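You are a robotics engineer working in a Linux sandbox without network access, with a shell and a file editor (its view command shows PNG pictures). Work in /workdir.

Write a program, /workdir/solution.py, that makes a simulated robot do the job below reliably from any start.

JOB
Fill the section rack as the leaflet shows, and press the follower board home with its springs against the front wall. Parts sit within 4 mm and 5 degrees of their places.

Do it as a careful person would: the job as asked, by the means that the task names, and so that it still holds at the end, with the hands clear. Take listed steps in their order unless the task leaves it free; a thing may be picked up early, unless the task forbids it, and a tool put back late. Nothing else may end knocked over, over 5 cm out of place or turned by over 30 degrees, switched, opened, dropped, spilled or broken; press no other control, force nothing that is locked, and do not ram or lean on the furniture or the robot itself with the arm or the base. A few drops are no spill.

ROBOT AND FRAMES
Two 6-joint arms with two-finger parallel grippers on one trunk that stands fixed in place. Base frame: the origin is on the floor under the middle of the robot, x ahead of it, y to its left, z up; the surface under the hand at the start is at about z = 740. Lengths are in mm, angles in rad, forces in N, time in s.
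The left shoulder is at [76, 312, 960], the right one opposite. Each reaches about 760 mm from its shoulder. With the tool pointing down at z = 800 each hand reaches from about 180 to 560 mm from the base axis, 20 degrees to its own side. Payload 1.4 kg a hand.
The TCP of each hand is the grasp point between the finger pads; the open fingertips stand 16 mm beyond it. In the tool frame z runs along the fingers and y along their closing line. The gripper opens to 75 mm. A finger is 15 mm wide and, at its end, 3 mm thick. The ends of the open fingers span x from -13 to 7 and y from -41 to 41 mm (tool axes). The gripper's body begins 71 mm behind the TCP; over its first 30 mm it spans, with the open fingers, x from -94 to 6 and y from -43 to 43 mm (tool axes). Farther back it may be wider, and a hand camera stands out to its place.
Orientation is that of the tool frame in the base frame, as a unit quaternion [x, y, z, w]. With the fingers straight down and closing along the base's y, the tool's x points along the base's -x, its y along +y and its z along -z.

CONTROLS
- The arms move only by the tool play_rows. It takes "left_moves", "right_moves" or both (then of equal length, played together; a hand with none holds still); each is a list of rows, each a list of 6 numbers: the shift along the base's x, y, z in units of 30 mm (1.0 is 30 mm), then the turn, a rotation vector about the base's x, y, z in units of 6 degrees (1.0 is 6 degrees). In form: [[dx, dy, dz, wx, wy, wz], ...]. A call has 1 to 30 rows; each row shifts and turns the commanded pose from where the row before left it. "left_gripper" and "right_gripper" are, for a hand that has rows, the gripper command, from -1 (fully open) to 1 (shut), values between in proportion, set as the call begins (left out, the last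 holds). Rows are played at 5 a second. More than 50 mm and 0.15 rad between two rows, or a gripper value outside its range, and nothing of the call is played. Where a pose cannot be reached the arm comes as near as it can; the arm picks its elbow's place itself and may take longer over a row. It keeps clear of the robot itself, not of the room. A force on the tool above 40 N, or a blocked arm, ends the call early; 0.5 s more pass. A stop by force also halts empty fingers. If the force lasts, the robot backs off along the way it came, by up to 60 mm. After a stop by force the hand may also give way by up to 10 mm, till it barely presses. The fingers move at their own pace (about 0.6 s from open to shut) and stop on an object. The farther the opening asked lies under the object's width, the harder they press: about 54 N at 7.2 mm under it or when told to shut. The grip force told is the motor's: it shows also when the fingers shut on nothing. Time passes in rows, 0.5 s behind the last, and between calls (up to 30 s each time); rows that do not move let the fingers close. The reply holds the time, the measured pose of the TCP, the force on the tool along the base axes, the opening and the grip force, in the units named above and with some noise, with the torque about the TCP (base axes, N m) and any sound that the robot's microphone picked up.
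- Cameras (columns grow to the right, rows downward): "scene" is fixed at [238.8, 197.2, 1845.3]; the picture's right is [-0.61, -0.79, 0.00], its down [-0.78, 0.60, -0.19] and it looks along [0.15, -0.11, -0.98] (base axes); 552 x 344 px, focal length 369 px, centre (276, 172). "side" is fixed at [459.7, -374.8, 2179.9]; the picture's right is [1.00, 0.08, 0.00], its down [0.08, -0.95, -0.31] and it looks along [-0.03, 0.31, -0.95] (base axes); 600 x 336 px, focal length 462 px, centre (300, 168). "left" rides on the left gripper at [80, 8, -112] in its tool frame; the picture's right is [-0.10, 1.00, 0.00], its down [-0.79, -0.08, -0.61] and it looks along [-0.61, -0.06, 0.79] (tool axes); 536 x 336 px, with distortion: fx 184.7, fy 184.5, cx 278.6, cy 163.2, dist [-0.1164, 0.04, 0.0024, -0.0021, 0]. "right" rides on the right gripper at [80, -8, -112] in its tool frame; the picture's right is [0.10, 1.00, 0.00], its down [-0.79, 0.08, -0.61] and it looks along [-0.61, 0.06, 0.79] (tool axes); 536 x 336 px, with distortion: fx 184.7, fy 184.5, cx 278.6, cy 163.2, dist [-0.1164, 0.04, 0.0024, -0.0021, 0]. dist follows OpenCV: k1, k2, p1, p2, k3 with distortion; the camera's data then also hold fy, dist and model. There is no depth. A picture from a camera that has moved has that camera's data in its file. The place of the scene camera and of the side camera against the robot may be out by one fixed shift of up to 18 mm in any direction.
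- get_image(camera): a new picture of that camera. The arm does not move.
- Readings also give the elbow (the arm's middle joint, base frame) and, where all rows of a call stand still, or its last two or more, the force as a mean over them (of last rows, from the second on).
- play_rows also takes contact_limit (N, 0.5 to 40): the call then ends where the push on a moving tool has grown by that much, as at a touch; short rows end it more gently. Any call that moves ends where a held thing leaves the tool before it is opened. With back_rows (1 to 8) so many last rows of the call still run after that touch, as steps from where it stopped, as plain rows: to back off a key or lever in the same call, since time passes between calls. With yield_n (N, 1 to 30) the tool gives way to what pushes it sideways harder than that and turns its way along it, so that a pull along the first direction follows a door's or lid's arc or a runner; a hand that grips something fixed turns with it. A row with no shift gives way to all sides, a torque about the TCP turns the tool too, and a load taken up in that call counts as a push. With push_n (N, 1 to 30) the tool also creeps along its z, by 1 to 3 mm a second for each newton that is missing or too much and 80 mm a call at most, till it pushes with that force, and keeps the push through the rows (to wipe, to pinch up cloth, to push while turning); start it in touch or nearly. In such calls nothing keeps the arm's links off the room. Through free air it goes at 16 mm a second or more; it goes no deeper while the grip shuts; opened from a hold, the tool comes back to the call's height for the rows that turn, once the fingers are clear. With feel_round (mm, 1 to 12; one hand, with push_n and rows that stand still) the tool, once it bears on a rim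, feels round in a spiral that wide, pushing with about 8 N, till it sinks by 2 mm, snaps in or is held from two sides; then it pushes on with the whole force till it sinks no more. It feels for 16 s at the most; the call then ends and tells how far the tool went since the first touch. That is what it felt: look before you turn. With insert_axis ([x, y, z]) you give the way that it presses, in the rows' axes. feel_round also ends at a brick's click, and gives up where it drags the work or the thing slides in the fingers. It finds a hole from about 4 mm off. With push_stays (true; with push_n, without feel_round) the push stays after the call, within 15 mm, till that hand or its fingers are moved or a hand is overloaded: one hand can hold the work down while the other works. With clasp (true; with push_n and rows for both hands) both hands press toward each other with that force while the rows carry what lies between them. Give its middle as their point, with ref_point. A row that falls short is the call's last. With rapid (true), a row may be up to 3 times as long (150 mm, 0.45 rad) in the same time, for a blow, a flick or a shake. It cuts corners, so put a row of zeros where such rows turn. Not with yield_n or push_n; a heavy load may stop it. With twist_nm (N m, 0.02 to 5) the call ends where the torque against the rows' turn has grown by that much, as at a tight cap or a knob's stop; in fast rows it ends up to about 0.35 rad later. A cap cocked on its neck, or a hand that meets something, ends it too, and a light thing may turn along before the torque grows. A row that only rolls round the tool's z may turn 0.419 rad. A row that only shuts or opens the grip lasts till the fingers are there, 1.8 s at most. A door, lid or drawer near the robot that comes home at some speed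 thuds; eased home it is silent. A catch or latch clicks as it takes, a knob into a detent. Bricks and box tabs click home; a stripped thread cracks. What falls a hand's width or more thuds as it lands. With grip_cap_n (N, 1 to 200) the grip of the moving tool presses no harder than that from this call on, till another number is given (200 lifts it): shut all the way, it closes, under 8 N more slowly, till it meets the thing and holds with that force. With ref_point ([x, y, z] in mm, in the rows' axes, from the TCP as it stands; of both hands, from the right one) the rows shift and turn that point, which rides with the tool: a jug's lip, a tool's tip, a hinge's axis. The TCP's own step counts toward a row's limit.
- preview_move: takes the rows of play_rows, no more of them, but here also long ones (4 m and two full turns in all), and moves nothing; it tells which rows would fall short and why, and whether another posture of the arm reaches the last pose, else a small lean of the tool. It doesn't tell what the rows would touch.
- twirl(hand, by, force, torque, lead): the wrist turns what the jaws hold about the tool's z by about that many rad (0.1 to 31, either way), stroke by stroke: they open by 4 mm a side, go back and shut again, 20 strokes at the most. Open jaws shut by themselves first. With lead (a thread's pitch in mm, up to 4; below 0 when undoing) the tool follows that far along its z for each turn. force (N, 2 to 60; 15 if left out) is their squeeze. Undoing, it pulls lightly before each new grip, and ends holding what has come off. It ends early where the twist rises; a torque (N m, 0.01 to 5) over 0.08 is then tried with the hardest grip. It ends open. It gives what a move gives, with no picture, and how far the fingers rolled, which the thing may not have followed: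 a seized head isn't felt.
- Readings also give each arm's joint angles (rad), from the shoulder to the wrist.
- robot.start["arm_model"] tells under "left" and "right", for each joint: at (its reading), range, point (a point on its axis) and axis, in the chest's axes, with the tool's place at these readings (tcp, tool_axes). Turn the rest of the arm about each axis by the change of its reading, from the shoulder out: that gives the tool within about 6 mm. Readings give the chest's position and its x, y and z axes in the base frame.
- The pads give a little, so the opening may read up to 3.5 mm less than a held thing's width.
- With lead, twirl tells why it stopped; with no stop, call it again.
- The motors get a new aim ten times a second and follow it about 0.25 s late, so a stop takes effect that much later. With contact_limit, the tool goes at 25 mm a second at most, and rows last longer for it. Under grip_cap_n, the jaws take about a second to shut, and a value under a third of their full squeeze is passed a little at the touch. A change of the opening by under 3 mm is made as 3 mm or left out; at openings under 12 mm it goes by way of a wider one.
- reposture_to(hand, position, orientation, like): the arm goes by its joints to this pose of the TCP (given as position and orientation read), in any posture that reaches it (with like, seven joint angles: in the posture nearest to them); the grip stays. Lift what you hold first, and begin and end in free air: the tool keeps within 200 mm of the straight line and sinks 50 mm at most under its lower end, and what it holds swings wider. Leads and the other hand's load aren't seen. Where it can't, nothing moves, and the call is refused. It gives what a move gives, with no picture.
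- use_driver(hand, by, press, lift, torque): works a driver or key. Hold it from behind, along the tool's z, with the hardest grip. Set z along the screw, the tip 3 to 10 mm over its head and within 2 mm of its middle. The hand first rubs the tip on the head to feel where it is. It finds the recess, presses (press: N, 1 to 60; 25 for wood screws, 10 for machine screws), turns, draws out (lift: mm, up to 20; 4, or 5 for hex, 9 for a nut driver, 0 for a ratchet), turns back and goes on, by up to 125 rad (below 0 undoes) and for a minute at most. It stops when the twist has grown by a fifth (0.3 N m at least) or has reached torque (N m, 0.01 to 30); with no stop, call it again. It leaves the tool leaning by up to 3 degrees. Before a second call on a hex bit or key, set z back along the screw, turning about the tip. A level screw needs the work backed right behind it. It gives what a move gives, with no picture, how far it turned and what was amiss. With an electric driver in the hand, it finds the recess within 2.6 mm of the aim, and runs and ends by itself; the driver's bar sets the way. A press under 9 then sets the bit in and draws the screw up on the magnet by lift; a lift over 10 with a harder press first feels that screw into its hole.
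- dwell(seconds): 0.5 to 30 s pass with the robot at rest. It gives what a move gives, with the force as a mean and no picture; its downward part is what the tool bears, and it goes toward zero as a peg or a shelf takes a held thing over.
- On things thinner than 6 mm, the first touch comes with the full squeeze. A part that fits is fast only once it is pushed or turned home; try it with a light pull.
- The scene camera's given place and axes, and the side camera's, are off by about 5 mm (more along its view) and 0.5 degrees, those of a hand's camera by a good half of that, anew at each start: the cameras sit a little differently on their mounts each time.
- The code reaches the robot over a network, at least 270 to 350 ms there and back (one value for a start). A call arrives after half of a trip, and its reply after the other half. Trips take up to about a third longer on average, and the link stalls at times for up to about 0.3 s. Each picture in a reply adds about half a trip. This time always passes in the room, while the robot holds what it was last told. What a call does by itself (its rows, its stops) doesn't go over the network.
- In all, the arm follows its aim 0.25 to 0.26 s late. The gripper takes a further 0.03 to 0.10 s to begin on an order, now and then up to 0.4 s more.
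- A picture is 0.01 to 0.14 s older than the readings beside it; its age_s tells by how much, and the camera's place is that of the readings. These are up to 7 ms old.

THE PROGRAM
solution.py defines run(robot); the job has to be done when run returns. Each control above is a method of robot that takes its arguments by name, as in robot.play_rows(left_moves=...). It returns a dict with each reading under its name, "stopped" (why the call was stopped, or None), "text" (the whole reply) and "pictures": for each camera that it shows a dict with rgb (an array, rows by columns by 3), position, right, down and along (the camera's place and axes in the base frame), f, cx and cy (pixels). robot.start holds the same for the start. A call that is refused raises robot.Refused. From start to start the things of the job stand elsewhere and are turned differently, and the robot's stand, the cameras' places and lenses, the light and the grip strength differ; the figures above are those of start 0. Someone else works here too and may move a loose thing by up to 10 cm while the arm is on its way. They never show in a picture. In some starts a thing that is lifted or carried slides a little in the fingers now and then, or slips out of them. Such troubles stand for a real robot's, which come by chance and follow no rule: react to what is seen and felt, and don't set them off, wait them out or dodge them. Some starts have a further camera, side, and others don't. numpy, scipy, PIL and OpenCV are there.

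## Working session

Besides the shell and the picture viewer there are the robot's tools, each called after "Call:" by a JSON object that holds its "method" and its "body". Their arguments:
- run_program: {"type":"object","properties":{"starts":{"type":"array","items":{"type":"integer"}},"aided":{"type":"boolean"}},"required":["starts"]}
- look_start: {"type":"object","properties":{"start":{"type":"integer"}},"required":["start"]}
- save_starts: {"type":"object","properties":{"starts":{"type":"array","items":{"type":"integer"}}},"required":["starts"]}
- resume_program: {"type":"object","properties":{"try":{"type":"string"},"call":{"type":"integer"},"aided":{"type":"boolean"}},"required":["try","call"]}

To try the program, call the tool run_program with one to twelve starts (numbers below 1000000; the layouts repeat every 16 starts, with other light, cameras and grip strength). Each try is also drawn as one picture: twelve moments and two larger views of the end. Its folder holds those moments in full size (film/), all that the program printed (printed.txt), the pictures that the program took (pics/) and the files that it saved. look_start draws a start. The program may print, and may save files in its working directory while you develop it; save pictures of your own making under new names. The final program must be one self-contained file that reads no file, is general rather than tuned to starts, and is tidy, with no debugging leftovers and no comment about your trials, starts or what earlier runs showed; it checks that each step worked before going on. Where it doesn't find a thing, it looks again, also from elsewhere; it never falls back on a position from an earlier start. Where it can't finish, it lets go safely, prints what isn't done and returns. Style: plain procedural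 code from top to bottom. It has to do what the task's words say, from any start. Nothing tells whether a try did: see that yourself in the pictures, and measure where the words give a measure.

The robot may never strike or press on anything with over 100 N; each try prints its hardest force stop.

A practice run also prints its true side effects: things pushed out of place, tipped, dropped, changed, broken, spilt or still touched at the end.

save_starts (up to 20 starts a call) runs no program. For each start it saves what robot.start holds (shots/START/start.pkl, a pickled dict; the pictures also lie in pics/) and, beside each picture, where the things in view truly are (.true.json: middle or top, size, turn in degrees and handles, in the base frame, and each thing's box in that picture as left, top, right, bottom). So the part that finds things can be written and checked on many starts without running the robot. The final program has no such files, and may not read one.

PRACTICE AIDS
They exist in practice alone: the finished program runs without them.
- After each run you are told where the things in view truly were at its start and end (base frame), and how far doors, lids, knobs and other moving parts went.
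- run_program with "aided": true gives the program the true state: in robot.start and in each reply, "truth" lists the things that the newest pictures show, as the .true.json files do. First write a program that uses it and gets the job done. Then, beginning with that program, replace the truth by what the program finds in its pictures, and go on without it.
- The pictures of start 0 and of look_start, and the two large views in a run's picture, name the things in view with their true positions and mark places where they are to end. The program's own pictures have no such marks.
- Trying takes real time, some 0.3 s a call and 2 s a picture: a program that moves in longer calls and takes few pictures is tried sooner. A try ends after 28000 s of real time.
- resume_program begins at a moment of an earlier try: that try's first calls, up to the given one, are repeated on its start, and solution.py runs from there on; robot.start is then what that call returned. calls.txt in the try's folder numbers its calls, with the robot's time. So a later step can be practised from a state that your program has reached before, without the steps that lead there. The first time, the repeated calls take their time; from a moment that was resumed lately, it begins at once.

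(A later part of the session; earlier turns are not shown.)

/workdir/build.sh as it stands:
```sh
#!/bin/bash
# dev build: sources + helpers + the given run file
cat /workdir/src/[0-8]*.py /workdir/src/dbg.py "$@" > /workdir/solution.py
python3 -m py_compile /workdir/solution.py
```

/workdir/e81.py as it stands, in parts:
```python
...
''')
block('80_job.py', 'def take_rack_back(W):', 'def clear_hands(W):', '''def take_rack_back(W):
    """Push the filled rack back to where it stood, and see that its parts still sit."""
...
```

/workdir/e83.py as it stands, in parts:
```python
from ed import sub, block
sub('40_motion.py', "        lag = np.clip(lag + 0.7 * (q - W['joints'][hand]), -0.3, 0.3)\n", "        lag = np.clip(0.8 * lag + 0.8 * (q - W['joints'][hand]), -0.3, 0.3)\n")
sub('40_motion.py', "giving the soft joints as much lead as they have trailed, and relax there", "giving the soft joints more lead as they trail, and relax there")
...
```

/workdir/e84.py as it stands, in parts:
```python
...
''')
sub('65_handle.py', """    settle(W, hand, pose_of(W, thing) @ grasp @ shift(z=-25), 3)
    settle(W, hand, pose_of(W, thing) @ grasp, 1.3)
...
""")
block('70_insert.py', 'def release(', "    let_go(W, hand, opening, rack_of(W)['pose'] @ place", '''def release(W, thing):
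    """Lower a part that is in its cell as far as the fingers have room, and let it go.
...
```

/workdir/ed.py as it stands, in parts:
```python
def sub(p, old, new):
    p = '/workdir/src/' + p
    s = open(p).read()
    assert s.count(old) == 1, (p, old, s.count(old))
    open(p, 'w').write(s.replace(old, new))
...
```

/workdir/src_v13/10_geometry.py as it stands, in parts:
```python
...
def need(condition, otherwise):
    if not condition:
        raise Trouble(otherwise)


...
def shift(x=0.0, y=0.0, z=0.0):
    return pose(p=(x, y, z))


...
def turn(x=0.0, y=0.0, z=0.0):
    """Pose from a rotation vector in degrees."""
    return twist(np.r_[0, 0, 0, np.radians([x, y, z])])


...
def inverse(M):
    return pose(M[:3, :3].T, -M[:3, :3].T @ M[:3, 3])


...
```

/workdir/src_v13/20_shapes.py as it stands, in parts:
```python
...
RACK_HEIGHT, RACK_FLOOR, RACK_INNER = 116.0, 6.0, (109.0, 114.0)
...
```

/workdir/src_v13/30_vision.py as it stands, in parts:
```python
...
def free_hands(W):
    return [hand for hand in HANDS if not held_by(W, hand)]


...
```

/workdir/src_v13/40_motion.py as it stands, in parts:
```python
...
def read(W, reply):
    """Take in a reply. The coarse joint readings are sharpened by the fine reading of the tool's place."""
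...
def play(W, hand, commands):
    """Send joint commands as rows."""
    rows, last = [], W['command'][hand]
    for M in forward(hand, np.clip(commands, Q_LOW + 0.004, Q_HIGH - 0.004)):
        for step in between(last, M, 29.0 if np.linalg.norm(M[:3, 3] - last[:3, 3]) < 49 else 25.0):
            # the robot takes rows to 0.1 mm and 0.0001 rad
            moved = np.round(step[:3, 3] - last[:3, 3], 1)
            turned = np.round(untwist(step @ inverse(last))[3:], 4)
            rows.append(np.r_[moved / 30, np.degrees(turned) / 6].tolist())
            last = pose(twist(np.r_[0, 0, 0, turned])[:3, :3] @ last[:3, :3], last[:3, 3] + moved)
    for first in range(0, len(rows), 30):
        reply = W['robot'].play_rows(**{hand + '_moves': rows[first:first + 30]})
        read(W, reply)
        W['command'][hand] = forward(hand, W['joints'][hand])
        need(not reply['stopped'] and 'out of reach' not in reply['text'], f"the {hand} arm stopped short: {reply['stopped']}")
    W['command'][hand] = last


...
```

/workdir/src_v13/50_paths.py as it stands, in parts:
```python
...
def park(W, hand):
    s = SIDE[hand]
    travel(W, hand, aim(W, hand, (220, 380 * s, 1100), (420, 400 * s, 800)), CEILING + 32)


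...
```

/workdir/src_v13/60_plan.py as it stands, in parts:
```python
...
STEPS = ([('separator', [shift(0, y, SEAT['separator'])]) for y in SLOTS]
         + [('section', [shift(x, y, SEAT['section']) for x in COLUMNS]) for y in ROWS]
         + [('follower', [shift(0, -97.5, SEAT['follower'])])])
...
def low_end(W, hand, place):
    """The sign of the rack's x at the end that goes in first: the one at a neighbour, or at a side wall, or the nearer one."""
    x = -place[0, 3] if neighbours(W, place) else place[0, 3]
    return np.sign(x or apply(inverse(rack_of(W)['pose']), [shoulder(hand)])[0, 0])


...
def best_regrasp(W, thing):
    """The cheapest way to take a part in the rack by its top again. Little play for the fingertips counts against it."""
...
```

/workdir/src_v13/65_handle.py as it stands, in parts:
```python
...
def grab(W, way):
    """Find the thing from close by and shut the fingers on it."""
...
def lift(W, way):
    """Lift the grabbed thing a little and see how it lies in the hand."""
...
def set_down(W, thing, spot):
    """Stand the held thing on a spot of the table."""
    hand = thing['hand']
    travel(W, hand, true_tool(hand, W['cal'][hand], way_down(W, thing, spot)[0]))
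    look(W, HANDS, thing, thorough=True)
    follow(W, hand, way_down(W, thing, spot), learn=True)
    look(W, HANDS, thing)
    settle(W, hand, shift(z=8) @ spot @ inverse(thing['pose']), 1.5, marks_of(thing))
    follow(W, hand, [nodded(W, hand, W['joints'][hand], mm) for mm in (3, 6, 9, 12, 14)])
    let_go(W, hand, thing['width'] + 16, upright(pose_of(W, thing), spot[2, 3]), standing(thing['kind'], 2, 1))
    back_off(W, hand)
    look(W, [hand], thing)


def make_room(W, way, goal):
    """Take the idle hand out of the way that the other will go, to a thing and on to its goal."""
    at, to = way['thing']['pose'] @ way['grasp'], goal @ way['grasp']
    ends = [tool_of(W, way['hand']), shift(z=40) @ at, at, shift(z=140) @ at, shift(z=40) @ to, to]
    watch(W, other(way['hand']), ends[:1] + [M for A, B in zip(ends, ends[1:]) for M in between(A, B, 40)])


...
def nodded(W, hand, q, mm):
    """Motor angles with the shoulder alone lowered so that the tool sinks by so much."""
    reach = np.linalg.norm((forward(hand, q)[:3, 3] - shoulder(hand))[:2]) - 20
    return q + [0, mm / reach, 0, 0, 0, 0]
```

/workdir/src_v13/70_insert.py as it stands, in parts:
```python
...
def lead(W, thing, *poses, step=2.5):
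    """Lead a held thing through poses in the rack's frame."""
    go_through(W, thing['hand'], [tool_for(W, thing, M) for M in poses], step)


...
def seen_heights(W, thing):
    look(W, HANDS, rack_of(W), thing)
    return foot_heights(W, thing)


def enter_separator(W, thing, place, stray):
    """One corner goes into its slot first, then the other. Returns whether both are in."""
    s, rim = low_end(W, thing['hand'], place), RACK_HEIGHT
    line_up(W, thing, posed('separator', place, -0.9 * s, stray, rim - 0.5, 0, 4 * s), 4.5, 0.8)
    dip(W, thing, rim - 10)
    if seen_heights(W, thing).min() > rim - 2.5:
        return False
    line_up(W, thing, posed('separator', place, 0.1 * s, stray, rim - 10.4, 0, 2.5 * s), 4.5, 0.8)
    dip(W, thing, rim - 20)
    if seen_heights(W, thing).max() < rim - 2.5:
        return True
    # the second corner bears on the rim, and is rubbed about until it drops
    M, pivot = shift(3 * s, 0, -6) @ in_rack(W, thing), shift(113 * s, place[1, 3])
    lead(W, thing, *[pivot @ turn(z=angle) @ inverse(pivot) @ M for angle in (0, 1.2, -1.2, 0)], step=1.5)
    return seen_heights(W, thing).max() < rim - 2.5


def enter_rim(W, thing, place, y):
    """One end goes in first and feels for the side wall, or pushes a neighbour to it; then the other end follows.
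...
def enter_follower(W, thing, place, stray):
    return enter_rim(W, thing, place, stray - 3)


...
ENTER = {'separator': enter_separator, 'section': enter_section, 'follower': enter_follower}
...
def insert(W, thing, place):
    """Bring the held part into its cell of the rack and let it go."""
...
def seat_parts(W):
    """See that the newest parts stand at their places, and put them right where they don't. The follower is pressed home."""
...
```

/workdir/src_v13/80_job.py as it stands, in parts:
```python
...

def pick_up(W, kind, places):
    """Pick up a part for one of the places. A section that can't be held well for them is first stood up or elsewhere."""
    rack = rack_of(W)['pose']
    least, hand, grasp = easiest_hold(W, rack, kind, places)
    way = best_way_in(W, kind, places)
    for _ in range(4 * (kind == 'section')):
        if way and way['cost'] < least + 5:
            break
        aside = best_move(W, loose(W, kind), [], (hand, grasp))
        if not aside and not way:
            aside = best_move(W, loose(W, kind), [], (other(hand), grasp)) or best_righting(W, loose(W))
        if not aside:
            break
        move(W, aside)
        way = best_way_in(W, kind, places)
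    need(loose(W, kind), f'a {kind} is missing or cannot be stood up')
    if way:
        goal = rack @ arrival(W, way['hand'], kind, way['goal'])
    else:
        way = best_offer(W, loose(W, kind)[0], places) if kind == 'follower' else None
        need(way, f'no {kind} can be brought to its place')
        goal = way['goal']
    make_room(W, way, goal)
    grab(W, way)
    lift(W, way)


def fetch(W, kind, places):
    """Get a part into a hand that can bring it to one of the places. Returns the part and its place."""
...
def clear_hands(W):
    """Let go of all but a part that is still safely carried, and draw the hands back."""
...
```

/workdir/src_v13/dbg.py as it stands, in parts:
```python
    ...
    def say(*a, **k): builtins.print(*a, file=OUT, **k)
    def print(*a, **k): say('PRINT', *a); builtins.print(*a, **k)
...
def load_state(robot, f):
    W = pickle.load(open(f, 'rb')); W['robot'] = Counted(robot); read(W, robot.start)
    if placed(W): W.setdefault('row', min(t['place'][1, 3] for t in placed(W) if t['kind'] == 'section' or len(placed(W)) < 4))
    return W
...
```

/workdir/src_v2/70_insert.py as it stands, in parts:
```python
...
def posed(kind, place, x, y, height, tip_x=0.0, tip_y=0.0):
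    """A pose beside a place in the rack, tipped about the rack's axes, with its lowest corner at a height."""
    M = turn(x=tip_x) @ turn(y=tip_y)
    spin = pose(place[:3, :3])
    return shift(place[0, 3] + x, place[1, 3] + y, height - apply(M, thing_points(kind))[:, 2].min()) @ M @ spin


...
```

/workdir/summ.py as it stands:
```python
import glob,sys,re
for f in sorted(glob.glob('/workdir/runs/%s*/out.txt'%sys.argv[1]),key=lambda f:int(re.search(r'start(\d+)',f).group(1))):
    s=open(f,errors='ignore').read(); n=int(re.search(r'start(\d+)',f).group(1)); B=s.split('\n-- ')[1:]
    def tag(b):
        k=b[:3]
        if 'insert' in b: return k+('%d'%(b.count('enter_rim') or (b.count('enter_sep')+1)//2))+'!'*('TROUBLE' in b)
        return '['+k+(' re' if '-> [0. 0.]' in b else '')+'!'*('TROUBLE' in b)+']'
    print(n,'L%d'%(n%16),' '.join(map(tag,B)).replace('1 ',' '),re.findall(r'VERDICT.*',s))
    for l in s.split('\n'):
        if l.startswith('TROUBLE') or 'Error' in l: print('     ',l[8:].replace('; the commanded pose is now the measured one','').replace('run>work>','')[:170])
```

```bash
cd /workdir && python3 summ.py 064; sed -n 1,75p runs/064_start210/out.txt | cut -c1-230; grep -n -B8 -A12 "stopped short" runs/064_start210/out.txt | cut -c1-330 | tail -40
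```

```text
210 L2 [rac] sep0! [rac] rac1! sep3 sep sec sec3 sec sec sec sec sec sec fol [pus] ['VERDICT [2. 0. 0.] [2, 0, 0, 1, 1, 1, 2, 0, 1, 0, 2, 1]']
      the rack is not where it should be in fill_rack>insert>look
      the left arm stopped short: None in fill_rack>insert>travel>follow>play
STATE s1 t 0.0 calls 0
stock 18 views rac(484,35,-99) sec(444,-215,85) sec(401,265,99) sec(501,265,87) sec(518,-206,94) sec(305,-189,110) sec(311,277,100) sec(621,-178,63) sec(607,271,113) fol(476,-311,180) sep(476,372,0) sep(476,406,0) sep(478,438,0)
   l dq [ 0.2  1.2 -0.1 -1.8 -0.7 -1.8] sag [ 0.7 -0.   0.2] base [-3.5  0.9 -0.5  0.  -0.  -0. ] mount [ 4.9 -1.   0. ] [ 0.1  0.1 -0.2]
   r dq [ 0.2  1.1  0.1  0.3  1.1 -1.7] sag [ 0.5 -0.1  0.2] base [ 3.4  2.2 -2.1 -0.  -0.   0. ] mount [-2.3 -1.2  3.8] [0.2 0.1 0.2]
STATE s2 t 105.5 calls 44
-- rack 0 at [484.  35.] left cost 7.3 G [   0.  -119.5  114. ] [180.   0. 180.] -> [384.  55.] -99 t 138.1
    1 grab      77 [484.1  35.7 740. ] [-99.5  -0.   -0. ] T [ 0.  0. 58.] tilt 0 foot 0 R 481 37 -99
      grip 11.8
    2 drag      79 [391.8  50.6 740. ] [-100.   -0.   -0.] T [-0.  0. 58.] tilt 0 foot 0 R 388 52 -100
STATE s3 t 166.1 calls 58
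-- separator 10 at [476. 372.] left cost 2.1 G [-23.   0.  83.] [180.  30. 180.] -> [ 0. 62.] 0 t 173.0
    3 grab      81 c [-328.9   27.5   52. ] z 7.9..8.1 rot [  1.6  -1.3 -80.8] T [-330.   -53.8   52. ] tilt 1 foot 8 R 459 37 -102
      grip 1.1
    4 lift      92 c [-330.5   29.8   79.1] z 34.4..35.9 rot [  1.4  -0.6 -80.8] T [-330.7  -50.9   79. ] tilt 1 foot 34 R 459 37 -102
TROUBLE the rack is not where it should be in run>work>fill_rack>insert>look
    5 insert    33/71 c [  1.9  63.5 188.9] z 136.5..153.6 rot [ 0.3 -4.3 -0.1] T [  0.9  -9.  190. ] tilt 4 foot 138 R 459 37 -102
PRINT Taking a fresh look, since the rack is not where it should be.
STATE s4 t 209.3 calls 76
stock 9 views rac(463,35,-102) sec(444,-215,85) sec(401,265,100) sec(501,265,87) sec(518,-206,94) sec(305,-189,110) sec(311,277,100) sec(621,-178,63) sec(607,271,113) fol(476,-311,180) sep(19,1,180) sep(476,406,0) sep(478,438,0)
   l dq [ 0.2  1.1 -0.4 -1.6 -0.7 -1.9] sag [ 0.6 -0.1  0.3] base [-4.   0.8 -1.2  0.  -0.  -0. ] mount [ 4.8 -1.1  0.3] [ 0.   0.2 -0.3]
   r dq [ 0.1  1.1  0.1  0.3  1.1 -1.7] sag [ 0.5 -0.1  0.2] base [ 3.6  2.5 -1.8 -0.  -0.   0. ] mount [-2.3 -1.6  4.1] [0.2 0.1 0.2]
STATE s5 t 277.9 calls 100
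-- rack 0 at [463.  35.] right cost 7.5 G [  -0.5 -119.5  114.1] [ -0.  15. 180.] -> [383.  35.] -102 t 287.9
    6 grab      75 [462.4  35.3 739.9] [-102.3   -0.1   -0.1] T [ 0. -0. 58.] tilt 0 foot 0 R 459 37 -102
      grip 11.8
    7 drag      78 [393.6  36.5 740. ] [-103.1    0.     0. ] T [-0.  0. 58.] tilt 0 foot 0 R 391 37 -103
-- rack 0 at [394.  36.] right cost 5.5 G [   0.  -119.5  114. ] [ -0.   0. 180.] -> [394.  56.] -103 t 324.3
    8 grab      79 [393.2  35.8 740. ] [-103.1    0.    -0. ] T [-0.  0. 58.] tilt 0 foot 0 R 391 37 -103
      grip 11.8
    9 drag      77 [391.3  45.9 740. ] [-105.7   -0.     0. ] T [ 0.  0. 58.] tilt 0 foot 0 R 389 47 -105
STATE s6 t 345.7 calls 127
  !! play_rows None ['left hand out of reach, approached as far as the arm can: row 25 (row 25: the arm would meet the other arm; short by 17.0 mm and 0.07 rad)', "left joints allow a turn about the tool's z of: [0.698, 0.0]"] [ar
TROUBLE the left arm stopped short: None in run>work>fill_rack>insert>travel>follow>play
PRINT Taking a fresh look, since the left arm stopped short: None.
STATE s7 t 353.0 calls 128
stock 9 views rac(392,45,-106) sec(444,-215,85) sec(401,265,100) sec(501,265,87) sec(518,-206,94) sec(305,-189,110) sec(311,277,100) sec(621,-178,63) sec(607,271,113) fol(476,-311,180) sep(19,1,180) sep(476,406,0) sep(478,438,0)
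   l dq [ 0.2  1.2 -0.4 -1.6 -0.7 -1.9] sag [ 0.5 -0.1  0.3] base [-3.9  1.  -1.2  0.  -0.  -0. ] mount [ 4.8 -1.1  0.3] [ 0.   0.2 -0.3]
   r dq [ 0.2  1.1  0.3  0.1  1.1 -1.7] sag [ 0.5 -0.1  0.3] base [ 3.6  2.3 -0.8 -0.  -0.   0. ] mount [-2.2 -1.8  4.3] [0.2 0.1 0.2]
STATE s8 t 418.1 calls 153
STATE s9 t 418.1 calls 153
   10 insert    76/61 c [ -1.   64.4 188. ] z 136.1..152.1 rot [ 0.2 -4.1 -0.6] T [ -0.3  63.1 189. ] tilt 3 foot 138 R 389 47 -105
   11 line_up   74/65 c [ -1.5  62.3 172.2] z 120.5..136.2 rot [ 0.2 -4.   0. ] T [ -1.   61.8 173. ] tilt 3 foot 123 R 389 47 -105
      lined     c [ -2.2  63.1 172.4] z 120.6..136.4 rot [ 0.4 -4.  -0.1] q3 52
   12 enter_sep 75/64 c [ -2.5  63.3 156.3] z 105.7..119.1 rot [-1.1 -3.4  0.1] T [ -2.3  62.5 157. ] tilt 3 foot 107 R 389 47 -105
      lined     c [ -2.1  63.5 158.4] z 109.1..119.7 rot [-0.6 -2.7 -0.2] q3 53
   13 enter_sep 74/69 c [ -1.8  63.9 144.3] z 95.8..105.0 rot [-1.7 -2.3 -0.2] T [ -1.6  63.8 145. ] tilt 3 foot 97 R 389 47 -105
      let go c [ 1.5 63.  59.3] z 14.8..15.8 rot [ 0.1 -0.3 -0. ] open 12
   14 seat_part 75/78 c [-0.3 62.4 61. ] z 16.2..17.8 rot [-0.  -0.4 -0. ] T [ 1.9 62.6 60. ] tilt 0 foot 16 R 389 47 -105
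STATE s10 t 496.5 calls 188
-- separator 11 at [476. 406.] left cost 0.4 G [ 1.   0.  82.6] [180.  15. 180.] -> [ 0. 11.] 0 t 502.8
   15 grab      77 c [-368.9  -17.9   51.9] z 7.7..8.0 rot [  1.6  -1.1 -74.7] T [-369.    -9.8   52. ] tilt 1 foot 8 R 389 47 -105
      grip 1.1
   16 lift      84 c [-371.9  -15.    79.9] z 34.7..37.2 rot [  1.7  -0.5 -74.8] T [-371.    -6.2   81. ] tilt 2 foot 35 R 389 47 -105
   17 insert    76/64 c [ -1.   11.1 190.5] z 139.4..153.7 rot [ 0.3 -3.6 -0.5] T [  1.5   9.7 191. ] tilt 4 foot 139 R 389 47 -105
   18 line_up   77/72 c [ -0.7  10.6 172.8] z 119.0..139.0 rot [ 0.8 -5.  -0.1] T [  1.5   9.7 174. ] tilt 5 foot 121 R 389 47 -105
      lined     c [ -2.   11.1 172.3] z 120.0..136.9 rot [ 1.  -4.3 -0.2] q3 69
   19 enter_sep 77/75 c [ -2.4  11.4 159.2] z 109.0..121.6 rot [-0.5 -3.2 -0.1] T [ -1.9  10.9 160. ] tilt 3 foot 109 R 389 47 -105
      lined     c [ -1.6  12.3 159.6] z 110.3..121.1 rot [-0.  -2.7  0. ] q3 69
   20 enter_sep 75/66 c [ -0.4  11.7 153.6] z 103.8..115.5 rot [-0.8 -3.  -0. ] T [  0.1  11.4 154. ] tilt 3 foot 105 R 389 47 -105
   21 enter_sep 76/68 c [ -1.2  12.4 152.5] z 101.6..115.5 rot [-0.4 -3.5 -0.1] T [  0.1  11.4 153. ] tilt 3 foot 103 R 389 47 -105
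      lined     c [ -1.4  12.  171.9] z 120.2..135.9 rot [-0.7 -4.  -0.1] q3 65
   22 enter_sep 76/66 c [ -1.5  12.6 155.4] z 105.9..117.1 rot [-2.3 -2.8 -0.3] T [ -1.2  12.1 156. ] tilt 4 foot 106 R 389 47 -105
      lined     c [ -1.7  12.6 159.8] z 110.8..120.9 rot [-1.8 -2.5 -0.2] q3 65
   23 enter_sep 75/66 c [ -2.4  13.3 147.1] z 99.1..107.3 rot [-3.  -2.  -0.1] T [ -1.4  13.1 148. ] tilt 4 foot 99 R 389 47 -105
      let go c [ 0.  11.4 59.3] z 15.3..15.3 rot [ 0.2  0.  -0.1] open 12
   24 seat_part 77/80 c [-0.2 10.7 60.4] z 16.0..16.8 rot [-0.  -0.2 -0.1] T [ 0.3 10.4 60. ] tilt 0 foot 16 R 389 47 -105
STATE s11 t 630.9 calls 251
-- separator 12 at [478. 438.] left cost 0.0 G [ 0.3  0.  82.5] [180.   5. 180.] -> [  0. -40.] 0 t 637.4
   25 grab      81 c [-401.1  -22.3   52. ] z 7.8..8.2 rot [ -0.7   0.7 -74.9] T [-400.9  -18.4   52. ] tilt 1 foot 8 R 389 47 -105
      grip 1.1
   26 lift      90 c [-402.7  -21.4   79.2] z 33.3..37.1 rot [ -0.2   1.5 -75.1] T [-402.1  -17.7   80. ] tilt 1 foot 35 R 389 47 -105
   27 insert    72/78 c [ -0.2 -43.2 183.6] z 128.0..151.6 rot [-0.3 -6.  -0.3] T [ -0.7 -43.7 186. ] tilt 4 foot 134 R 389 47 -105
   28 line_up   71/80 c [ -3.4 -38.8 171.2] z 120.7..133.9 rot [ 0.7 -3.3  0.3] T [ -3.9 -39.4 174. ] tilt 2 foot 126 R 389 47 -105
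      lined     c [ -1.4 -39.4 172. ] z 119.9..136.2 rot [ 0.5 -4.1  0. ] q3 79
   29 enter_sep 73/72 c [  0.4 -40.2 158.1] z 107.8..120.6 rot [-1.2 -3.2 -0.3] T [ -1.5 -40.8 161. ] tilt 3 foot 113 R 389 47 -105
25-      grip 11.8
26-    7 drag      78 [393.6  36.5 740. ] [-103.1    0.     0. ] T [-0.  0. 58.] tilt 0 foot 0 R 391 37 -103
27--- rack 0 at [394.  36.] right cost 5.5 G [   0.  -119.5  114. ] [ -0.   0. 180.] -> [394.  56.] -103 t 324.3
28-    8 grab      79 [393.2  35.8 740. ] [-103.1    0.    -0. ] T [-0.  0. 58.] tilt 0 foot 0 R 391 37 -103
29-      grip 11.8
30-    9 drag      77 [391.3  45.9 740. ] [-105.7   -0.     0. ] T [ 0.  0. 58.] tilt 0 foot 0 R 389 47 -105
31-STATE s6 t 345.7 calls 127
32-  !! play_rows None ['left hand out of reach, approached as far as the arm can: row 25 (row 25: the arm would meet the other arm; short by 17.0 mm and 0.07 rad)', "left joints allow a turn about the tool's z of: [0.698, 0.0]"] [array([ 21.,  41.,  51.,  84.,  59., -73.])]
33:TROUBLE the left arm stopped short: None in run>work>fill_rack>insert>travel>follow>play
34:PRINT Taking a fresh look, since the left arm stopped short: None.
35-STATE s7 t 353.0 calls 128
36-stock 9 views rac(392,45,-106) sec(444,-215,85) sec(401,265,100) sec(501,265,87) sec(518,-206,94) sec(305,-189,110) sec(311,277,100) sec(621,-178,63) sec(607,271,113) fol(476,-311,180) sep(19,1,180) sep(476,406,0) sep(478,438,0)
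37-   l dq [ 0.2  1.2 -0.4 -1.6 -0.7 -1.9] sag [ 0.5 -0.1  0.3] base [-3.9  1.  -1.2  0.  -0.  -0. ] mount [ 4.8 -1.1  0.3] [ 0.   0.2 -0.3]
38-   r dq [ 0.2  1.1  0.3  0.1  1.1 -1.7] sag [ 0.5 -0.1  0.3] base [ 3.6  2.3 -0.8 -0.  -0.   0. ] mount [-2.2 -1.8  4.3] [0.2 0.1 0.2]
39-STATE s8 t 418.1 calls 153
40-STATE s9 t 418.1 calls 153
41-   10 insert    76/61 c [ -1.   64.4 188. ] z 136.1..152.1 rot [ 0.2 -4.1 -0.6] T [ -0.3  63.1 189. ] tilt 3 foot 138 R 389 47 -105
42-   11 line_up   74/65 c [ -1.5  62.3 172.2] z 120.5..136.2 rot [ 0.2 -4.   0. ] T [ -1.   61.8 173. ] tilt 3 foot 123 R 389 47 -105
43-      lined     c [ -2.2  63.1 172.4] z 120.6..136.4 rot [ 0.4 -4.  -0.1] q3 52
44-   12 enter_sep 75/64 c [ -2.5  63.3 156.3] z 105.7..119.1 rot [-1.1 -3.4  0.1] T [ -2.3  62.5 157. ] tilt 3 foot 107 R 389 47 -105
45-      lined     c [ -2.1  63.5 158.4] z 109.1..119.7 rot [-0.6 -2.7 -0.2] q3 53
46-   13 enter_sep 74/69 c [ -1.8  63.9 144.3] z 95.8..105.0 rot [-1.7 -2.3 -0.2] T [ -1.6  63.8 145. ] tilt 3 foot 97 R 389 47 -105
```

```bash
cd /workdir && sed -n 75,86p runs/064_start210/out.txt | cut -c1-230; python3 - <<'E'
import glob,re,numpy as np
# error of the separator's estimated foot against the truth, at the entering looks
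E=[]
for f in glob.glob('/workdir/runs/0[4-6]*/out.txt'):
    kind=None
    for l in open(f,errors='ignore'):
        m=re.match(r'\s+(\d+) enter_sep \S+ c \[(.*?)\] z (\S+)\.\.(\S+) rot \[(.*?)\] T \[(.*?)\] tilt (\d+) foot (\d+)',l)
        if m:
            c=np.array(m[2].split(),float); T=np.array(m[6].split(),float)
            E.append((float(m[3])-float(m[8]), c[2]-T[2], c[0]-T[0], c[1]-T[1], float(m[3]), float(m[4]), float(m[8]), f.split('/')[-2], int(m[1])))
A=np.array([e[:7] for e in E]); print(len(A))
for k,n in enumerate(('foot','cz','cx','cy')): print(n,np.percentile(A[:,k],[0.5,2,10,50,90,98,99.5]).round(1))
for e in sorted(E)[:14]: print(np.round(e[:7],1),e[7:])
E
```

```text
   29 enter_sep 73/72 c [  0.4 -40.2 158.1] z 107.8..120.6 rot [-1.2 -3.2 -0.3] T [ -1.5 -40.8 161. ] tilt 3 foot 113 R 389 47 -105
      lined     c [ -1.3 -38.3 159.5] z 110.1..121.1 rot [-0.7 -2.8  0. ] q3 79
   30 enter_sep 72/80 c [ -0.4 -38.9 147.3] z 98.2..108.5 rot [-2.2 -2.6 -0. ] T [ -2.  -38.8 150. ] tilt 3 foot 103 R 389 47 -105
      let go c [  1.7 -38.9  59.6] z 15.1..16.2 rot [ 0.4 -0.3 -0.1] open 12
   31 seat_part 74/90 c [ -0.2 -40.1  62.8] z 18.4..19.3 rot [-0.1 -0.2 -0. ] T [ -0.5 -40.5  60. ] tilt 0 foot 16 R 389 47 -105
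STATE s12 t 734.0 calls 298
-- section 5 at [ 305. -190.] right cost 1.0 G [ -0.4   0.  105.6] [ -0.  25. 180.] -> [54. 88.] 0 t 743.5
   32 grab      81 c [250.2 -21.8  53.7] z -0.5..-0.2 rot [ 0.1 -0.  35.4] T [250.2 -22.   54. ] tilt 0 foot 0 R 389 47 -105
      grip 37.2
   33 lift      85 c [249.4 -20.   81.7] z 26.8..28.6 rot [ 0.6 -0.7 35.4] T [250. -21.  82.] tilt 0 foot 27 R 389 47 -105
   34 insert    83/65 c [ 57.2  90.9 196.9] z 137.9..148.4 rot [0.9 5.2 0.3] T [ 57.7  90.  198. ] tilt 4 foot 139 R 389 47 -105
   35 line_up   84/71 c [ 55.9  86.1 178.9] z 119.8..130.5 rot [0.6 5.4 0.5] T [ 56.5  86.6 180. ] tilt 5 foot 121 R 389 47 -105
771
foot [-4.2 -3.5 -2.4 -0.8  0.6  1.8  7. ]
cz [-2.  -1.6 -1.  -0.2  0.7  2.5  7.2]
cx [-3.3 -2.4 -1.2  0.   1.2  3.1 13.3]
cy [-3.2 -1.7 -0.9 -0.1  0.7  1.   1.2]
[ -5.2  -2.9   1.9   0.6 107.8 120.6 113. ] ('064_start210', 29)
[-4.800e+00 -2.700e+00  1.600e+00 -1.000e-01  9.820e+01  1.085e+02
  1.030e+02] ('064_start210', 30)
[ -4.3  -1.1  -0.7   0.4  96.7 105.3 101. ] ('053_start178', 31)
[ -4.2  -1.5  -0.9   0.9 111.8 125.3 116. ] ('041_start114', 25)
[ -4.2  -0.8  -0.5   0.8 111.8 124.8 116. ] ('041_start114', 30)
[ -4.1  -2.   -0.8   0.  106.9 117.3 111. ] ('041_start114', 26)
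[ -4.1  -1.5  -0.5   0.2 107.9 119.4 112. ] ('041_start114', 27)
[ -3.9  -1.4  -1.1   0.5 108.1 123.5 112. ] ('041_start114', 32)
[-3.800e+00 -1.100e+00  1.000e-01 -6.000e-01  1.022e+02  1.178e+02
  1.060e+02] ('058_start191', 22)
[ -3.7  -1.4  -2.    0.   98.3 117.2 102. ] ('053_start178', 26)
[ -3.6  -1.8  -2.5   0.7 102.4 116.2 106. ] ('053_start178', 25)
[-3.600e+00 -1.500e+00 -2.100e+00  1.000e-01  1.084e+02  1.208e+02
  1.120e+02] ('041_start114', 23)
[ -3.6  -1.5  -1.   -0.8 109.4 119.7 113. ] ('062_start197', 22)
[ -3.6  -1.4  -0.8   0.3  98.4 107.  102. ] ('050_start149', 20)
```

```bash
cd /workdir && python3 - <<'E'
import glob,re,numpy as np
np.set_printoptions(suppress=True,linewidth=200)
first=[];second=[];third=[]
for f in glob.glob('/workdir/runs/0[4-6]*/out.txt'):
    L=open(f,errors='ignore').read().split('\n'); stage=0; lastlined=None
    for i,l in enumerate(L):
        m=re.match(r'\s+lined\s+c \[(.*?)\] z (\S+)\.\.(\S+) ',l)
        if m: lastlined=float(m[2]); stage=0
        m=re.match(r'\s+(\d+) enter_sep \S+ c \[(.*?)\] z (\S+)\.\.(\S+) rot \[(.*?)\] T \[(.*?)\] tilt (\d+) foot (\d+)',l)
        if m:
            c=np.array(m[2].split(),float); T=np.array(m[6].split(),float)
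            row=(float(m[3]),float(m[4]),float(m[8]),2*(T[2]-44)-float(m[8]),'let go' in L[i+1])
            stage+=1
            (third if stage>1 else first if lastlined>116 else second).append(row)
for n,A in (('first',first),('second',second),('third',third)):
    A=np.array(A); print(n,len(A))
    print(' est min ',np.histogram(A[:,0],np.arange(90,124,2))[0])
    print(' true min',np.histogram(A[:,2],np.arange(90,124,2))[0])
    print(' est max ',np.histogram(A[:,1],np.arange(90,124,2))[0])
    print(' true max',np.histogram(A[:,3],np.arange(90,124,2))[0])
print(np.arange(90,124,2))
A=np.array(second); print('max err',np.percentile(A[:,1]-A[:,3],[0.3,2,10,50,90,98,99.7]).round(1))
print(A[(A[:,1]>110)&(A[:,1]<114.5)])
E
```

```text
first 387
 est min  [  0   0   0   0   0   1   2  16  78 139  87  13  35   9   2   3]
 true min [  0   0   0   0   1   0   0   7  29 115 129  47  12  47   0   0]
 est max  [  0   0   0   0   0   0   0   0   0   1   0   0   2  12  35 102]
 true max [  0   0   0   0   0   0   0   0   0   0   1   0   5  17  39 163]
second 339
 est min  [  2   2  17  70 126  58  28  26   7   0   0   3   0   0   0   0]
 true min [  1   1   5  27 106 111  36  21  18   5   2   1   0   3   0   0]
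 est max  [ 0  0  0  0  0  1 11 65 89 88 23  3 21 35  1  1]
 true max [  0   0   0   1   0   1  21  59 102  71  20   4  12  45   2   0]
third 45
 est min  [ 0  0  1  4 16 14  9  0  0  0  0  0  0  0  0  0]
 true min [ 0  0  0  4  3 20 10  6  1  0  0  0  0  0  0  0]
 est max  [ 0  0  0  0  0  0  0  0  0  2  3  2 14 24  0  0]
 true max [ 0  0  0  0  0  0  0  0  1  1  4  1  9 29  0  0]
[ 90  92  94  96  98 100 102 104 106 108 110 112 114 116 118 120 122]
max err [-3.1 -1.9 -1.3  0.5  2.2  3.1  5.4]
[[102.2 110.1 102.  110.    1. ]
 [102.3 112.8 104.  110.    1. ]
 [104.2 114.4 104.  114.    0. ]
 [ 99.3 110.6 101.  109.    1. ]
 [ 99.5 110.7 101.  109.    1. ]
 [ 99.5 110.8 100.  110.    1. ]
 [ 99.2 113.9  99.  117.    0. ]
 [100.7 111.1 101.  109.    1. ]
 [101.5 110.6 102.  110.    1. ]
 [102.6 111.5 102.  112.    1. ]
 [ 99.4 110.1 100.  108.    1. ]
 [103.  113.8 103.  111.    0. ]
 [ 99.7 111.3 101.  109.    1. ]
 [101.4 111.2 103.  109.    1. ]
 [ 99.3 110.1 100.  108.    1. ]
 [100.  110.2 100.  110.    1. ]
 [ 97.4 110.1  99.  107.    1. ]
 [ 99.2 111.1 100.  110.    1. ]
 [101.9 111.9 102.  112.    1. ]
 [ 98.7 110.1 101.  109.    1. ]
 [101.1 111.9 100.  112.    1. ]
 [ 97.8 110.3 101.  109.    1. ]
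 [100.  111.8 101.  109.    1. ]
 [101.7 110.1 101.  109.    1. ]
 [ 94.6 114.4  88.  116.    0. ]
 [104.1 114.  104.  116.    0. ]]
```

```bash
cd /workdir && python3 - <<'E'
from ed import *
import re
sub('70_insert.py', """def enter_separator(W, thing, place, stray):""", """def sinks_freely(W, thing, place):
    \"\"\"Whether a board that seems to be in goes on down. A corner that is still caught stays plainly behind.\"\"\"
    lead(W, thing, posed(thing['kind'], place, 0, 0, RACK_HEIGHT - 24))
    return seen_heights(W, thing).max() < RACK_HEIGHT - 11


def enter_separator(W, thing, place, stray):""")
sub('70_insert.py', """    if seen_heights(W, thing).max() < rim - 2.5:
        return True
""", """    if seen_heights(W, thing).max() < rim - 2.5:
        return sinks_freely(W, thing, place)
""")
sub('70_insert.py', """step=1.5)
    return seen_heights(W, thing).max() < rim - 2.5
""", """step=1.5)
    return seen_heights(W, thing).max() < rim - 2.5 and sinks_freely(W, thing, place)
""")
sub('70_insert.py', """    return enter_rim(W, thing, place, stray - 3)
""", """    return enter_rim(W, thing, place, stray - 3) and sinks_freely(W, thing, place)
""")
sub('80_job.py', """        pick_up(W, kind, places)
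    thing = next""", """        pick_up(W, kind, places)
    else:
        park(W, free_hands(W)[0])
    thing = next""")
sub('40_motion.py', """        need(not reply['stopped'] and 'out of reach' not in reply['text'], f"the {hand} arm stopped short: {reply['stopped']}")
""", """        need(not reply['stopped'], f"the {hand} arm has been stopped ({reply['stopped']})")
        need('out of reach' not in reply['text'], f'the {hand} arm has fallen short')
""")
for f in ('65_handle.py','70_insert.py'):
    p='/workdir/src/'+f; s=open(p).read(); s=s.replace('nodded(W, hand,','nodded(hand,'); open(p,'w').write(s)
E
grep -n "nodded" src/*.py; sed -n '/^def wrap/,$p' src/dbg.py | grep -n "seen_heights" ; ./build.sh; grep -n "STATE s11" runs/064_start210/out.txt
```

```text
src/65_handle.py:123:    follow(W, hand, [nodded(hand, W['joints'][hand], mm) for mm in (3, 6, 9, 12, 14)])
src/65_handle.py:195:def nodded(hand, q, mm):
src/70_insert.py:28:        goal = true_tool(hand, W['cal'][hand], nodded(hand, q, -above))
src/70_insert.py:40:    follow(W, hand, [nodded(hand, W['joints'][hand], way * k / 4) for k in range(1, 5)])
6:def caller(): return [f.name for f in traceback.extract_stack() if f.name not in ('<lambda>', '_', 'caller', 'seen_heights')][-1]
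67:STATE s11 t 630.9 calls 251
```

```bash
cd /workdir && cat > ex/r13.py <<'E'

# stress test: a corner is put on the rim on purpose and heights read 5 mm low, in the first attempt
def run(robot):
    global seen_heights, posed
    W = load_state(robot, '/workdir/runs/064_start210/s11.pkl')
    real_seen, real_posed, real_enter = seen_heights, posed, ENTER['separator']
    for case in ('first', 'second', 'both'):
        tries = [0]
        def enter(W, thing, place, stray):
            global seen_heights, posed
            tries[0] += 1
            s = low_end(W, thing['hand'], place)
            if tries[0] == 1:
                seen_heights = lambda W, t: real_seen(W, t) - 5
                pivot = {'first': shift(-113 * s, place[1, 3]), 'second': shift(113 * s, place[1, 3])}.get(case)
                off = shift(y=4) if pivot is None else pivot @ turn(z=1.1) @ inverse(pivot)
                posed = lambda kind, place, x, y, h, *a: (off if h > 100 else np.eye(4)) @ real_posed(kind, place, x, y, h, *a)
            try: ok = real_enter(W, thing, place, stray)
            finally: seen_heights, posed = real_seen, real_posed
            say('   ENTER', case, tries[0], ok)
            return ok
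        ENTER['separator'] = enter
        try:
            if case == 'first':
                thing, place = fetch(W, 'separator', STEPS[2][1])
            else:
                way = best_regrasp(W, thing); make_room(W, way, thing['pose']); grab(W, way); lift(W, way); thing['place'] = None
                lead(W, thing, posed('separator', place, 0, 0, 125), step=8)
            insert(W, thing, place); seat_parts(W)
        except Trouble as t:
            say('FAILED', t); break
    clear_hands(W)
E
./build.sh ex/r13.py
```

```text
(no output)
```

Call:
{"method": "resume_program", "body": {"try": "064_start210", "call": 251, "aided": true}}

```text
start 210: the program ran to its end; ended at 1040 s after 192 calls; force stops 0; side effects: sr sep0 is still touched; picture: runs/065_start210/film.png
truly, at the start (base frame, mm): section rack middle [481.0, 37.0, 798.0], turned -99.0 degrees; separator middle [475.0, 439.0, 792.0], turned 0.0 degrees; separator middle [475.0, 406.0, 792.0], turned 0.0 degrees; separator middle [475.0, 371.0, 792.0], turned 0.0 degrees; comb section middle [603.0, 273.0, 794.0], turned -66.0 degrees; comb section middle [621.0, -177.0, 794.0], turned -118.0 degrees; comb section middle [497.0, 266.0, 794.0], turned -93.0 degrees; comb section middle [517.0, -205.0, 794.0], turned -86.0 degrees; comb section middle [397.0, 265.0, 794.0], turned -80.0 degrees; comb section middle [443.0, -215.0, 794.0], turned -95.0 degrees; comb section middle [306.0, 277.0, 794.0], turned -79.0 degrees; comb section middle [303.0, -189.0, 794.0], turned -70.0 degrees; sprung follower board middle [475.0, -304.0, 802.0], turned -180.0 degrees
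truly, at the end (base frame, mm): section rack middle [389.0, 47.0, 798.0], turned -105.0 degrees; separator middle [324.0, 385.0, 981.0], turned 6.0 degrees; separator middle [399.0, 44.0, 800.0], turned -105.0 degrees; separator middle [449.0, 29.0, 800.0], turned -105.0 degrees; comb section middle [603.0, 273.0, 794.0], turned -66.0 degrees; comb section middle [621.0, -177.0, 794.0], turned -118.0 degrees; comb section middle [497.0, 266.0, 794.0], turned -93.0 degrees; comb section middle [517.0, -205.0, 794.0], turned -86.0 degrees; comb section middle [397.0, 265.0, 794.0], turned -80.0 degrees; comb section middle [443.0, -215.0, 794.0], turned -95.0 degrees; comb section middle [306.0, 277.0, 794.0], turned -79.0 degrees; comb section middle [303.0, -189.0, 794.0], turned -70.0 degrees; sprung follower board middle [475.0, -304.0, 802.0], turned -180.0 degrees
```

```bash
cd /workdir && cat runs/065_start210/out.txt | cut -c1-200
```

```text
STATE s1 t 631.7 calls 0
-- separator 12 at [478. 438.] left cost 0.0 G [ 0.3  0.  82.5] [180.   5. 180.] -> [  0. -40.] 0 t 636.8
    1 grab      82 c [-401.5  -22.6   52. ] z 7.8..8.2 rot [ -0.6   0.6 -74.9] T [-400.9  -18.4   52. ] tilt 1 foot 8 R 389 47 -105
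      grip 1.1
    2 lift      92 c [-403.9  -20.7   80. ] z 33.9..38.3 rot [ -0.3   1.7 -75.2] T [-402.4  -16.7   80. ] tilt 2 foot 35 R 389 47 -105
    3 insert    72/77 c [  0.7 -43.3 187.3] z 133.0..153.9 rot [-0.2 -5.3 -0.4] T [  1.5 -44.1 187. ] tilt 4 foot 136 R 389 47 -105
    4 line_up   74/81 c [ -2.7 -41.5 170.6] z 119.3..134.0 rot [ 0.7 -3.7  1.3] T [ -2.2 -42.  172. ] tilt 3 foot 122 R 389 47 -105
      lined     c [ -2.  -41.8 171.9] z 119.2..136.8 rot [ 0.5 -4.4  1. ] q3 81
    5 enter_sep 73/82 c [ -4.2 -43.7 164.4] z 113.1..127.9 rot [-0.6 -3.7  1. ] T [ -1.7 -43.9 166. ] tilt 3 foot 116 R 389 47 -105
      lined     c [ -2.6 -41.6 159.3] z 110.2..120.6 rot [-0.5 -2.6  0.8] q3 80
    6 enter_sep 73/79 c [ -9.7 -41.1 150.5] z 99.2..114.0 rot [-1.6  3.7  0.7] T [ -2.5 -41.  152. ] tilt 5 foot 100 R 389 47 -105
    7 sinks_fre 74/76 c [ -5.9 -41.6 147.3] z 92.5..114.5 rot [0.3 5.6 0.6] T [ -0.3 -41.5 147. ] tilt 7 foot 90 R 389 47 -105
   ENTER first 1 False
    8 line_up   73/74 c [ -1.2 -39.1 170.4] z 119.3..133.7 rot [ 0.6 -3.7 -0. ] T [  4.3 -39.2 173. ] tilt 3 foot 123 R 389 47 -105
      lined     c [ -2.4 -39.4 171.3] z 118.9..136.0 rot [ 0.2 -4.3  0.1] q3 86
    9 enter_sep 72/72 c [ -2.9 -38.9 161.5] z 110.2..125.0 rot [-0.8 -3.8  0.3] T [  1.4 -40.  164. ] tilt 3 foot 113 R 389 47 -105
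      lined     c [ -1.9 -39.6 159. ] z 109.3..120.9 rot [-0.1 -2.9 -0.2] q3 87
   10 enter_sep 72/69 c [ -1.6 -40.8 153.2] z 103.3..115.2 rot [-0.9 -3.  -0.5] T [  3.9 -41.4 156. ] tilt 3 foot 107 R 389 47 -105
   11 enter_sep 72/71 c [ -0.5 -38.2 151. ] z 99.0..115.2 rot [-0.1 -4.1 -1. ] T [  5.3 -39.  154. ] tilt 3 foot 103 R 389 47 -105
   ENTER first 2 False
      lined     c [ -1.8 -39.8 171.8] z 119.6..136.3 rot [-1.1 -4.2 -0.2] q3 83
   12 enter_sep 72/72 c [ -1.4 -41.4 158.1] z 109.4..119.1 rot [-3.  -2.4 -0.2] T [  2.9 -41.7 161. ] tilt 4 foot 112 R 389 47 -105
      lined     c [ -1.9 -39.1 159.2] z 110.0..120.6 rot [-1.3 -2.7  0.1] q3 85
   13 enter_sep 73/71 c [ -1.2 -38.7 152.4] z 102.3..114.6 rot [-2.2 -3.1  0.1] T [  2.1 -38.8 155. ] tilt 3 foot 105 R 389 47 -105
   14 enter_sep 72/73 c [ -1.4 -37.6 150. ] z 96.9..115.5 rot [-1.6 -4.7 -0.3] T [  2.1 -38.8 153. ] tilt 4 foot 101 R 389 47 -105
   ENTER first 3 False
      lined     c [ -1.3 -38.1 172.1] z 119.2..137.4 rot [-1.2 -4.6 -0.3] q3 83
   15 enter_sep 73/76 c [ -2.4 -38.6 161.9] z 110.9..125.2 rot [-2.7 -3.6 -0.1] T [  1.1 -39.  164. ] tilt 4 foot 114 R 389 47 -105
      lined     c [ -2.1 -37.6 159.9] z 110.5..121.4 rot [-1.7 -2.8 -0.1] q3 84
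   16 enter_sep 73/70 c [ -2.2 -38.2 152.9] z 101.9..116.2 rot [-2.9 -3.6  0.1] T [  1.1 -39.  155. ] tilt 4 foot 106 R 389 47 -105
   17 enter_sep 71/73 c [ -1.8 -38.2 151.6] z 100.0..115.5 rot [-2.5 -3.9 -0.2] T [  1.1 -39.  154. ] tilt 4 foot 104 R 389 47 -105
   ENTER first 4 False
      lined     c [ -1.3 -39.4 172.1] z 120.3..136.1 rot [-1.6 -4.  -0. ] q3 82
   18 enter_sep 72/76 c [ -3.  -40.  162.8] z 113.3..124.6 rot [-2.8 -2.8  0.1] T [  0.4 -40.3 165. ] tilt 4 foot 116 R 389 47 -105
      lined     c [ -1.2 -40.7 159.3] z 109.8..120.9 rot [ 0.6 -2.8 -0. ] q3 88
   19 enter_sep 72/69 c [ -0.7 -40.8 151. ] z 100.5..113.6 rot [-0.4 -3.3  0.1] T [  2.6 -40.7 153. ] tilt 3 foot 103 R 389 47 -105
   20 enter_sep 71/71 c [  0.4 -38.4 148. ] z 94.6..113.6 rot [ 0.3 -4.8 -0.6] T [  3.3 -39.5 152. ] tilt 4 foot 99 R 389 47 -105
   ENTER first 5 False
      lined     c [ -1.7 -38.1 171.3] z 119.2..135.6 rot [-0.1 -4.1  0. ] q3 84
   21 enter_sep 73/72 c [ -1.7 -38.9 157.3] z 107.8..118.9 rot [-2.  -2.8 -0. ] T [  1.1 -39.  160. ] tilt 3 foot 110 R 389 47 -105
      lined     c [ -1.5 -37.9 159.9] z 110.1..121.7 rot [-1.5 -2.9 -0.1] q3 83
   22 enter_sep 73/72 c [ -1.6 -38.7 153. ] z 103.3..114.9 rot [-2.4 -2.9 -0.2] T [  1.1 -39.  155. ] tilt 4 foot 106 R 389 47 -105
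   23 enter_sep 71/76 c [ -2.5 -38.5 151.4] z 99.6..115.6 rot [-2.3 -4.  -0.2] T [  0.2 -39.3 153. ] tilt 4 foot 103 R 389 47 -105
   ENTER first 6 False
FAILED the separator does not go in
STATE s2 t 1027.3 calls 188
```

```bash
cd /workdir && cat > t91.py <<'E'
import glob,re,sys,numpy as np
np.set_printoptions(suppress=True,linewidth=200,precision=1)
first=[];second=[];third=[]; att=[]
for f in glob.glob('/workdir/runs/%s*/out.txt'%sys.argv[1]):
    L=open(f,errors='ignore').read().split('\n'); stage=0; lastlined=None; n=0
    for i,l in enumerate(L):
        m=re.match(r'\s+lined\s+c \[(.*?)\] z (\S+)\.\.(\S+) ',l)
        if m: lastlined=float(m[2]); stage=0
        if ('let go' in l or 'does not go in' in l) and n: att.append((n,f.split('/')[-2])); n=0
        m=re.match(r'\s+(\d+) enter_sep \S+ c \[(.*?)\] z (\S+)\.\.(\S+) rot \[(.*?)\] T \[(.*?)\] tilt (\d+) foot (\d+)',l)
        if m:
            c=np.array(m[2].split(),float); T=np.array(m[6].split(),float); rot=np.array(m[5].split(),float)
            s=np.sign(rot[1]); tl=(T[2]-44-float(m[8]))/113
            slot=min((62.4,11,-40.4),key=lambda y:abs(y-T[1]))
            stage+=1
            # true x of the foot's middle toward the first corner, true foot y, est error x, est yaw
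            row=(s*T[0]-44*tl, T[1]+44*np.radians(rot[0])-slot, s*(c[0]-T[0]), rot[2]*s, float(m[3]), float(m[4]))
            (third if stage>1 else first if lastlined>116 else second).append(row)
            n+=(stage==1 and lastlined>116)
print('attempts',np.bincount([a for a,_ in att]),[x for x in att if x[0]>3])
for name,A,ok in (('first',first,lambda A:A[:,4]<113.5),('second',second,lambda A:A[:,5]<113.5),('third',third,lambda A:A[:,5]<113.5)):
    A=np.array(A); 
    if not len(A): continue
    good=ok(A); print(name,len(A),good.sum())
    for k,nm,b in ((0,'foot x',np.arange(-9,4,1)),(1,'foot y',np.arange(-3,3.1,.5)),(2,'x err',np.arange(-5,7,1)),(3,'yaw',np.arange(-.9,1,.2))):
        print('  ',nm,' '.join('%.1f:%d/%d'%(x,g,t) for x,g,t in zip(b,np.histogram(A[good,k],b)[0],np.histogram(A[:,k],b)[0]) if t))
E
python3 t91.py '0[4-6]'
```

```text
attempts [  0 242  31   4   6   2   6] [(4, '044_start140'), (5, '041_start114'), (4, '053_start177'), (4, '053_start178'), (4, '043_start133'), (6, '041_start118'), (4, '041_start120'), (5, '041_start122'), (6, '041_start122'), (6, '041_start122'), (6, '041_start122'), (6, '041_start122'), (6, '065_start210'), (4, '049_start120')]
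first 393 342
   foot x -7.0:0/1 -5.0:4/4 -4.0:4/4 -3.0:21/22 -2.0:54/57 -1.0:108/112 0.0:108/110 1.0:38/41 2.0:1/8
   foot y -3.0:1/2 -2.5:2/4 -2.0:5/6 -1.5:40/42 -1.0:100/104 -0.5:76/80 0.0:80/85 0.5:23/29 1.0:12/20 1.5:0/2 2.0:0/4 2.5:0/6
   x err -5.0:0/3 -4.0:0/1 -3.0:4/19 -2.0:22/30 -1.0:122/128 0.0:138/140 1.0:38/39 2.0:12/15 3.0:3/4 4.0:2/2 5.0:1/2
   yaw -0.7:0/2 -0.5:7/7 -0.3:98/111 -0.1:184/213 0.1:49/54 0.3:3/3 0.5:0/1 0.7:0/1
second 345 278
   foot x -8.0:0/1 -6.0:0/4 -5.0:0/5 -4.0:0/4 -3.0:0/16 -2.0:3/21 -1.0:79/85 0.0:161/167 1.0:35/38 2.0:0/1
   foot y -2.0:1/3 -1.5:15/20 -1.0:64/79 -0.5:114/133 0.0:60/73 0.5:22/27 1.0:1/4 1.5:1/3 2.0:0/3
   x err -3.0:2/3 -2.0:22/23 -1.0:103/114 0.0:130/151 1.0:20/41 2.0:1/6 3.0:0/4 4.0:0/1 5.0:0/1
   yaw -0.5:5/13 -0.3:83/101 -0.1:154/177 0.1:35/49 0.3:1/4 0.5:0/1
third 50 7
   foot x -9.0:0/1 -7.0:0/2 -6.0:0/3 -5.0:0/3 -4.0:0/7 -3.0:0/14 -2.0:0/6 -1.0:2/5 0.0:3/5 1.0:2/2
   foot y -1.5:0/3 -1.0:0/4 -0.5:1/5 0.0:3/17 0.5:2/5 1.0:1/11 1.5:0/2 2.0:0/3
   x err -2.0:1/2 -1.0:2/10 0.0:2/14 1.0:2/13 2.0:0/8 3.0:0/1 4.0:0/1 5.0:0/1
   yaw -0.7:0/3 -0.5:0/2 -0.3:0/7 -0.1:3/14 0.1:4/16 0.3:0/6 0.5:0/1
```

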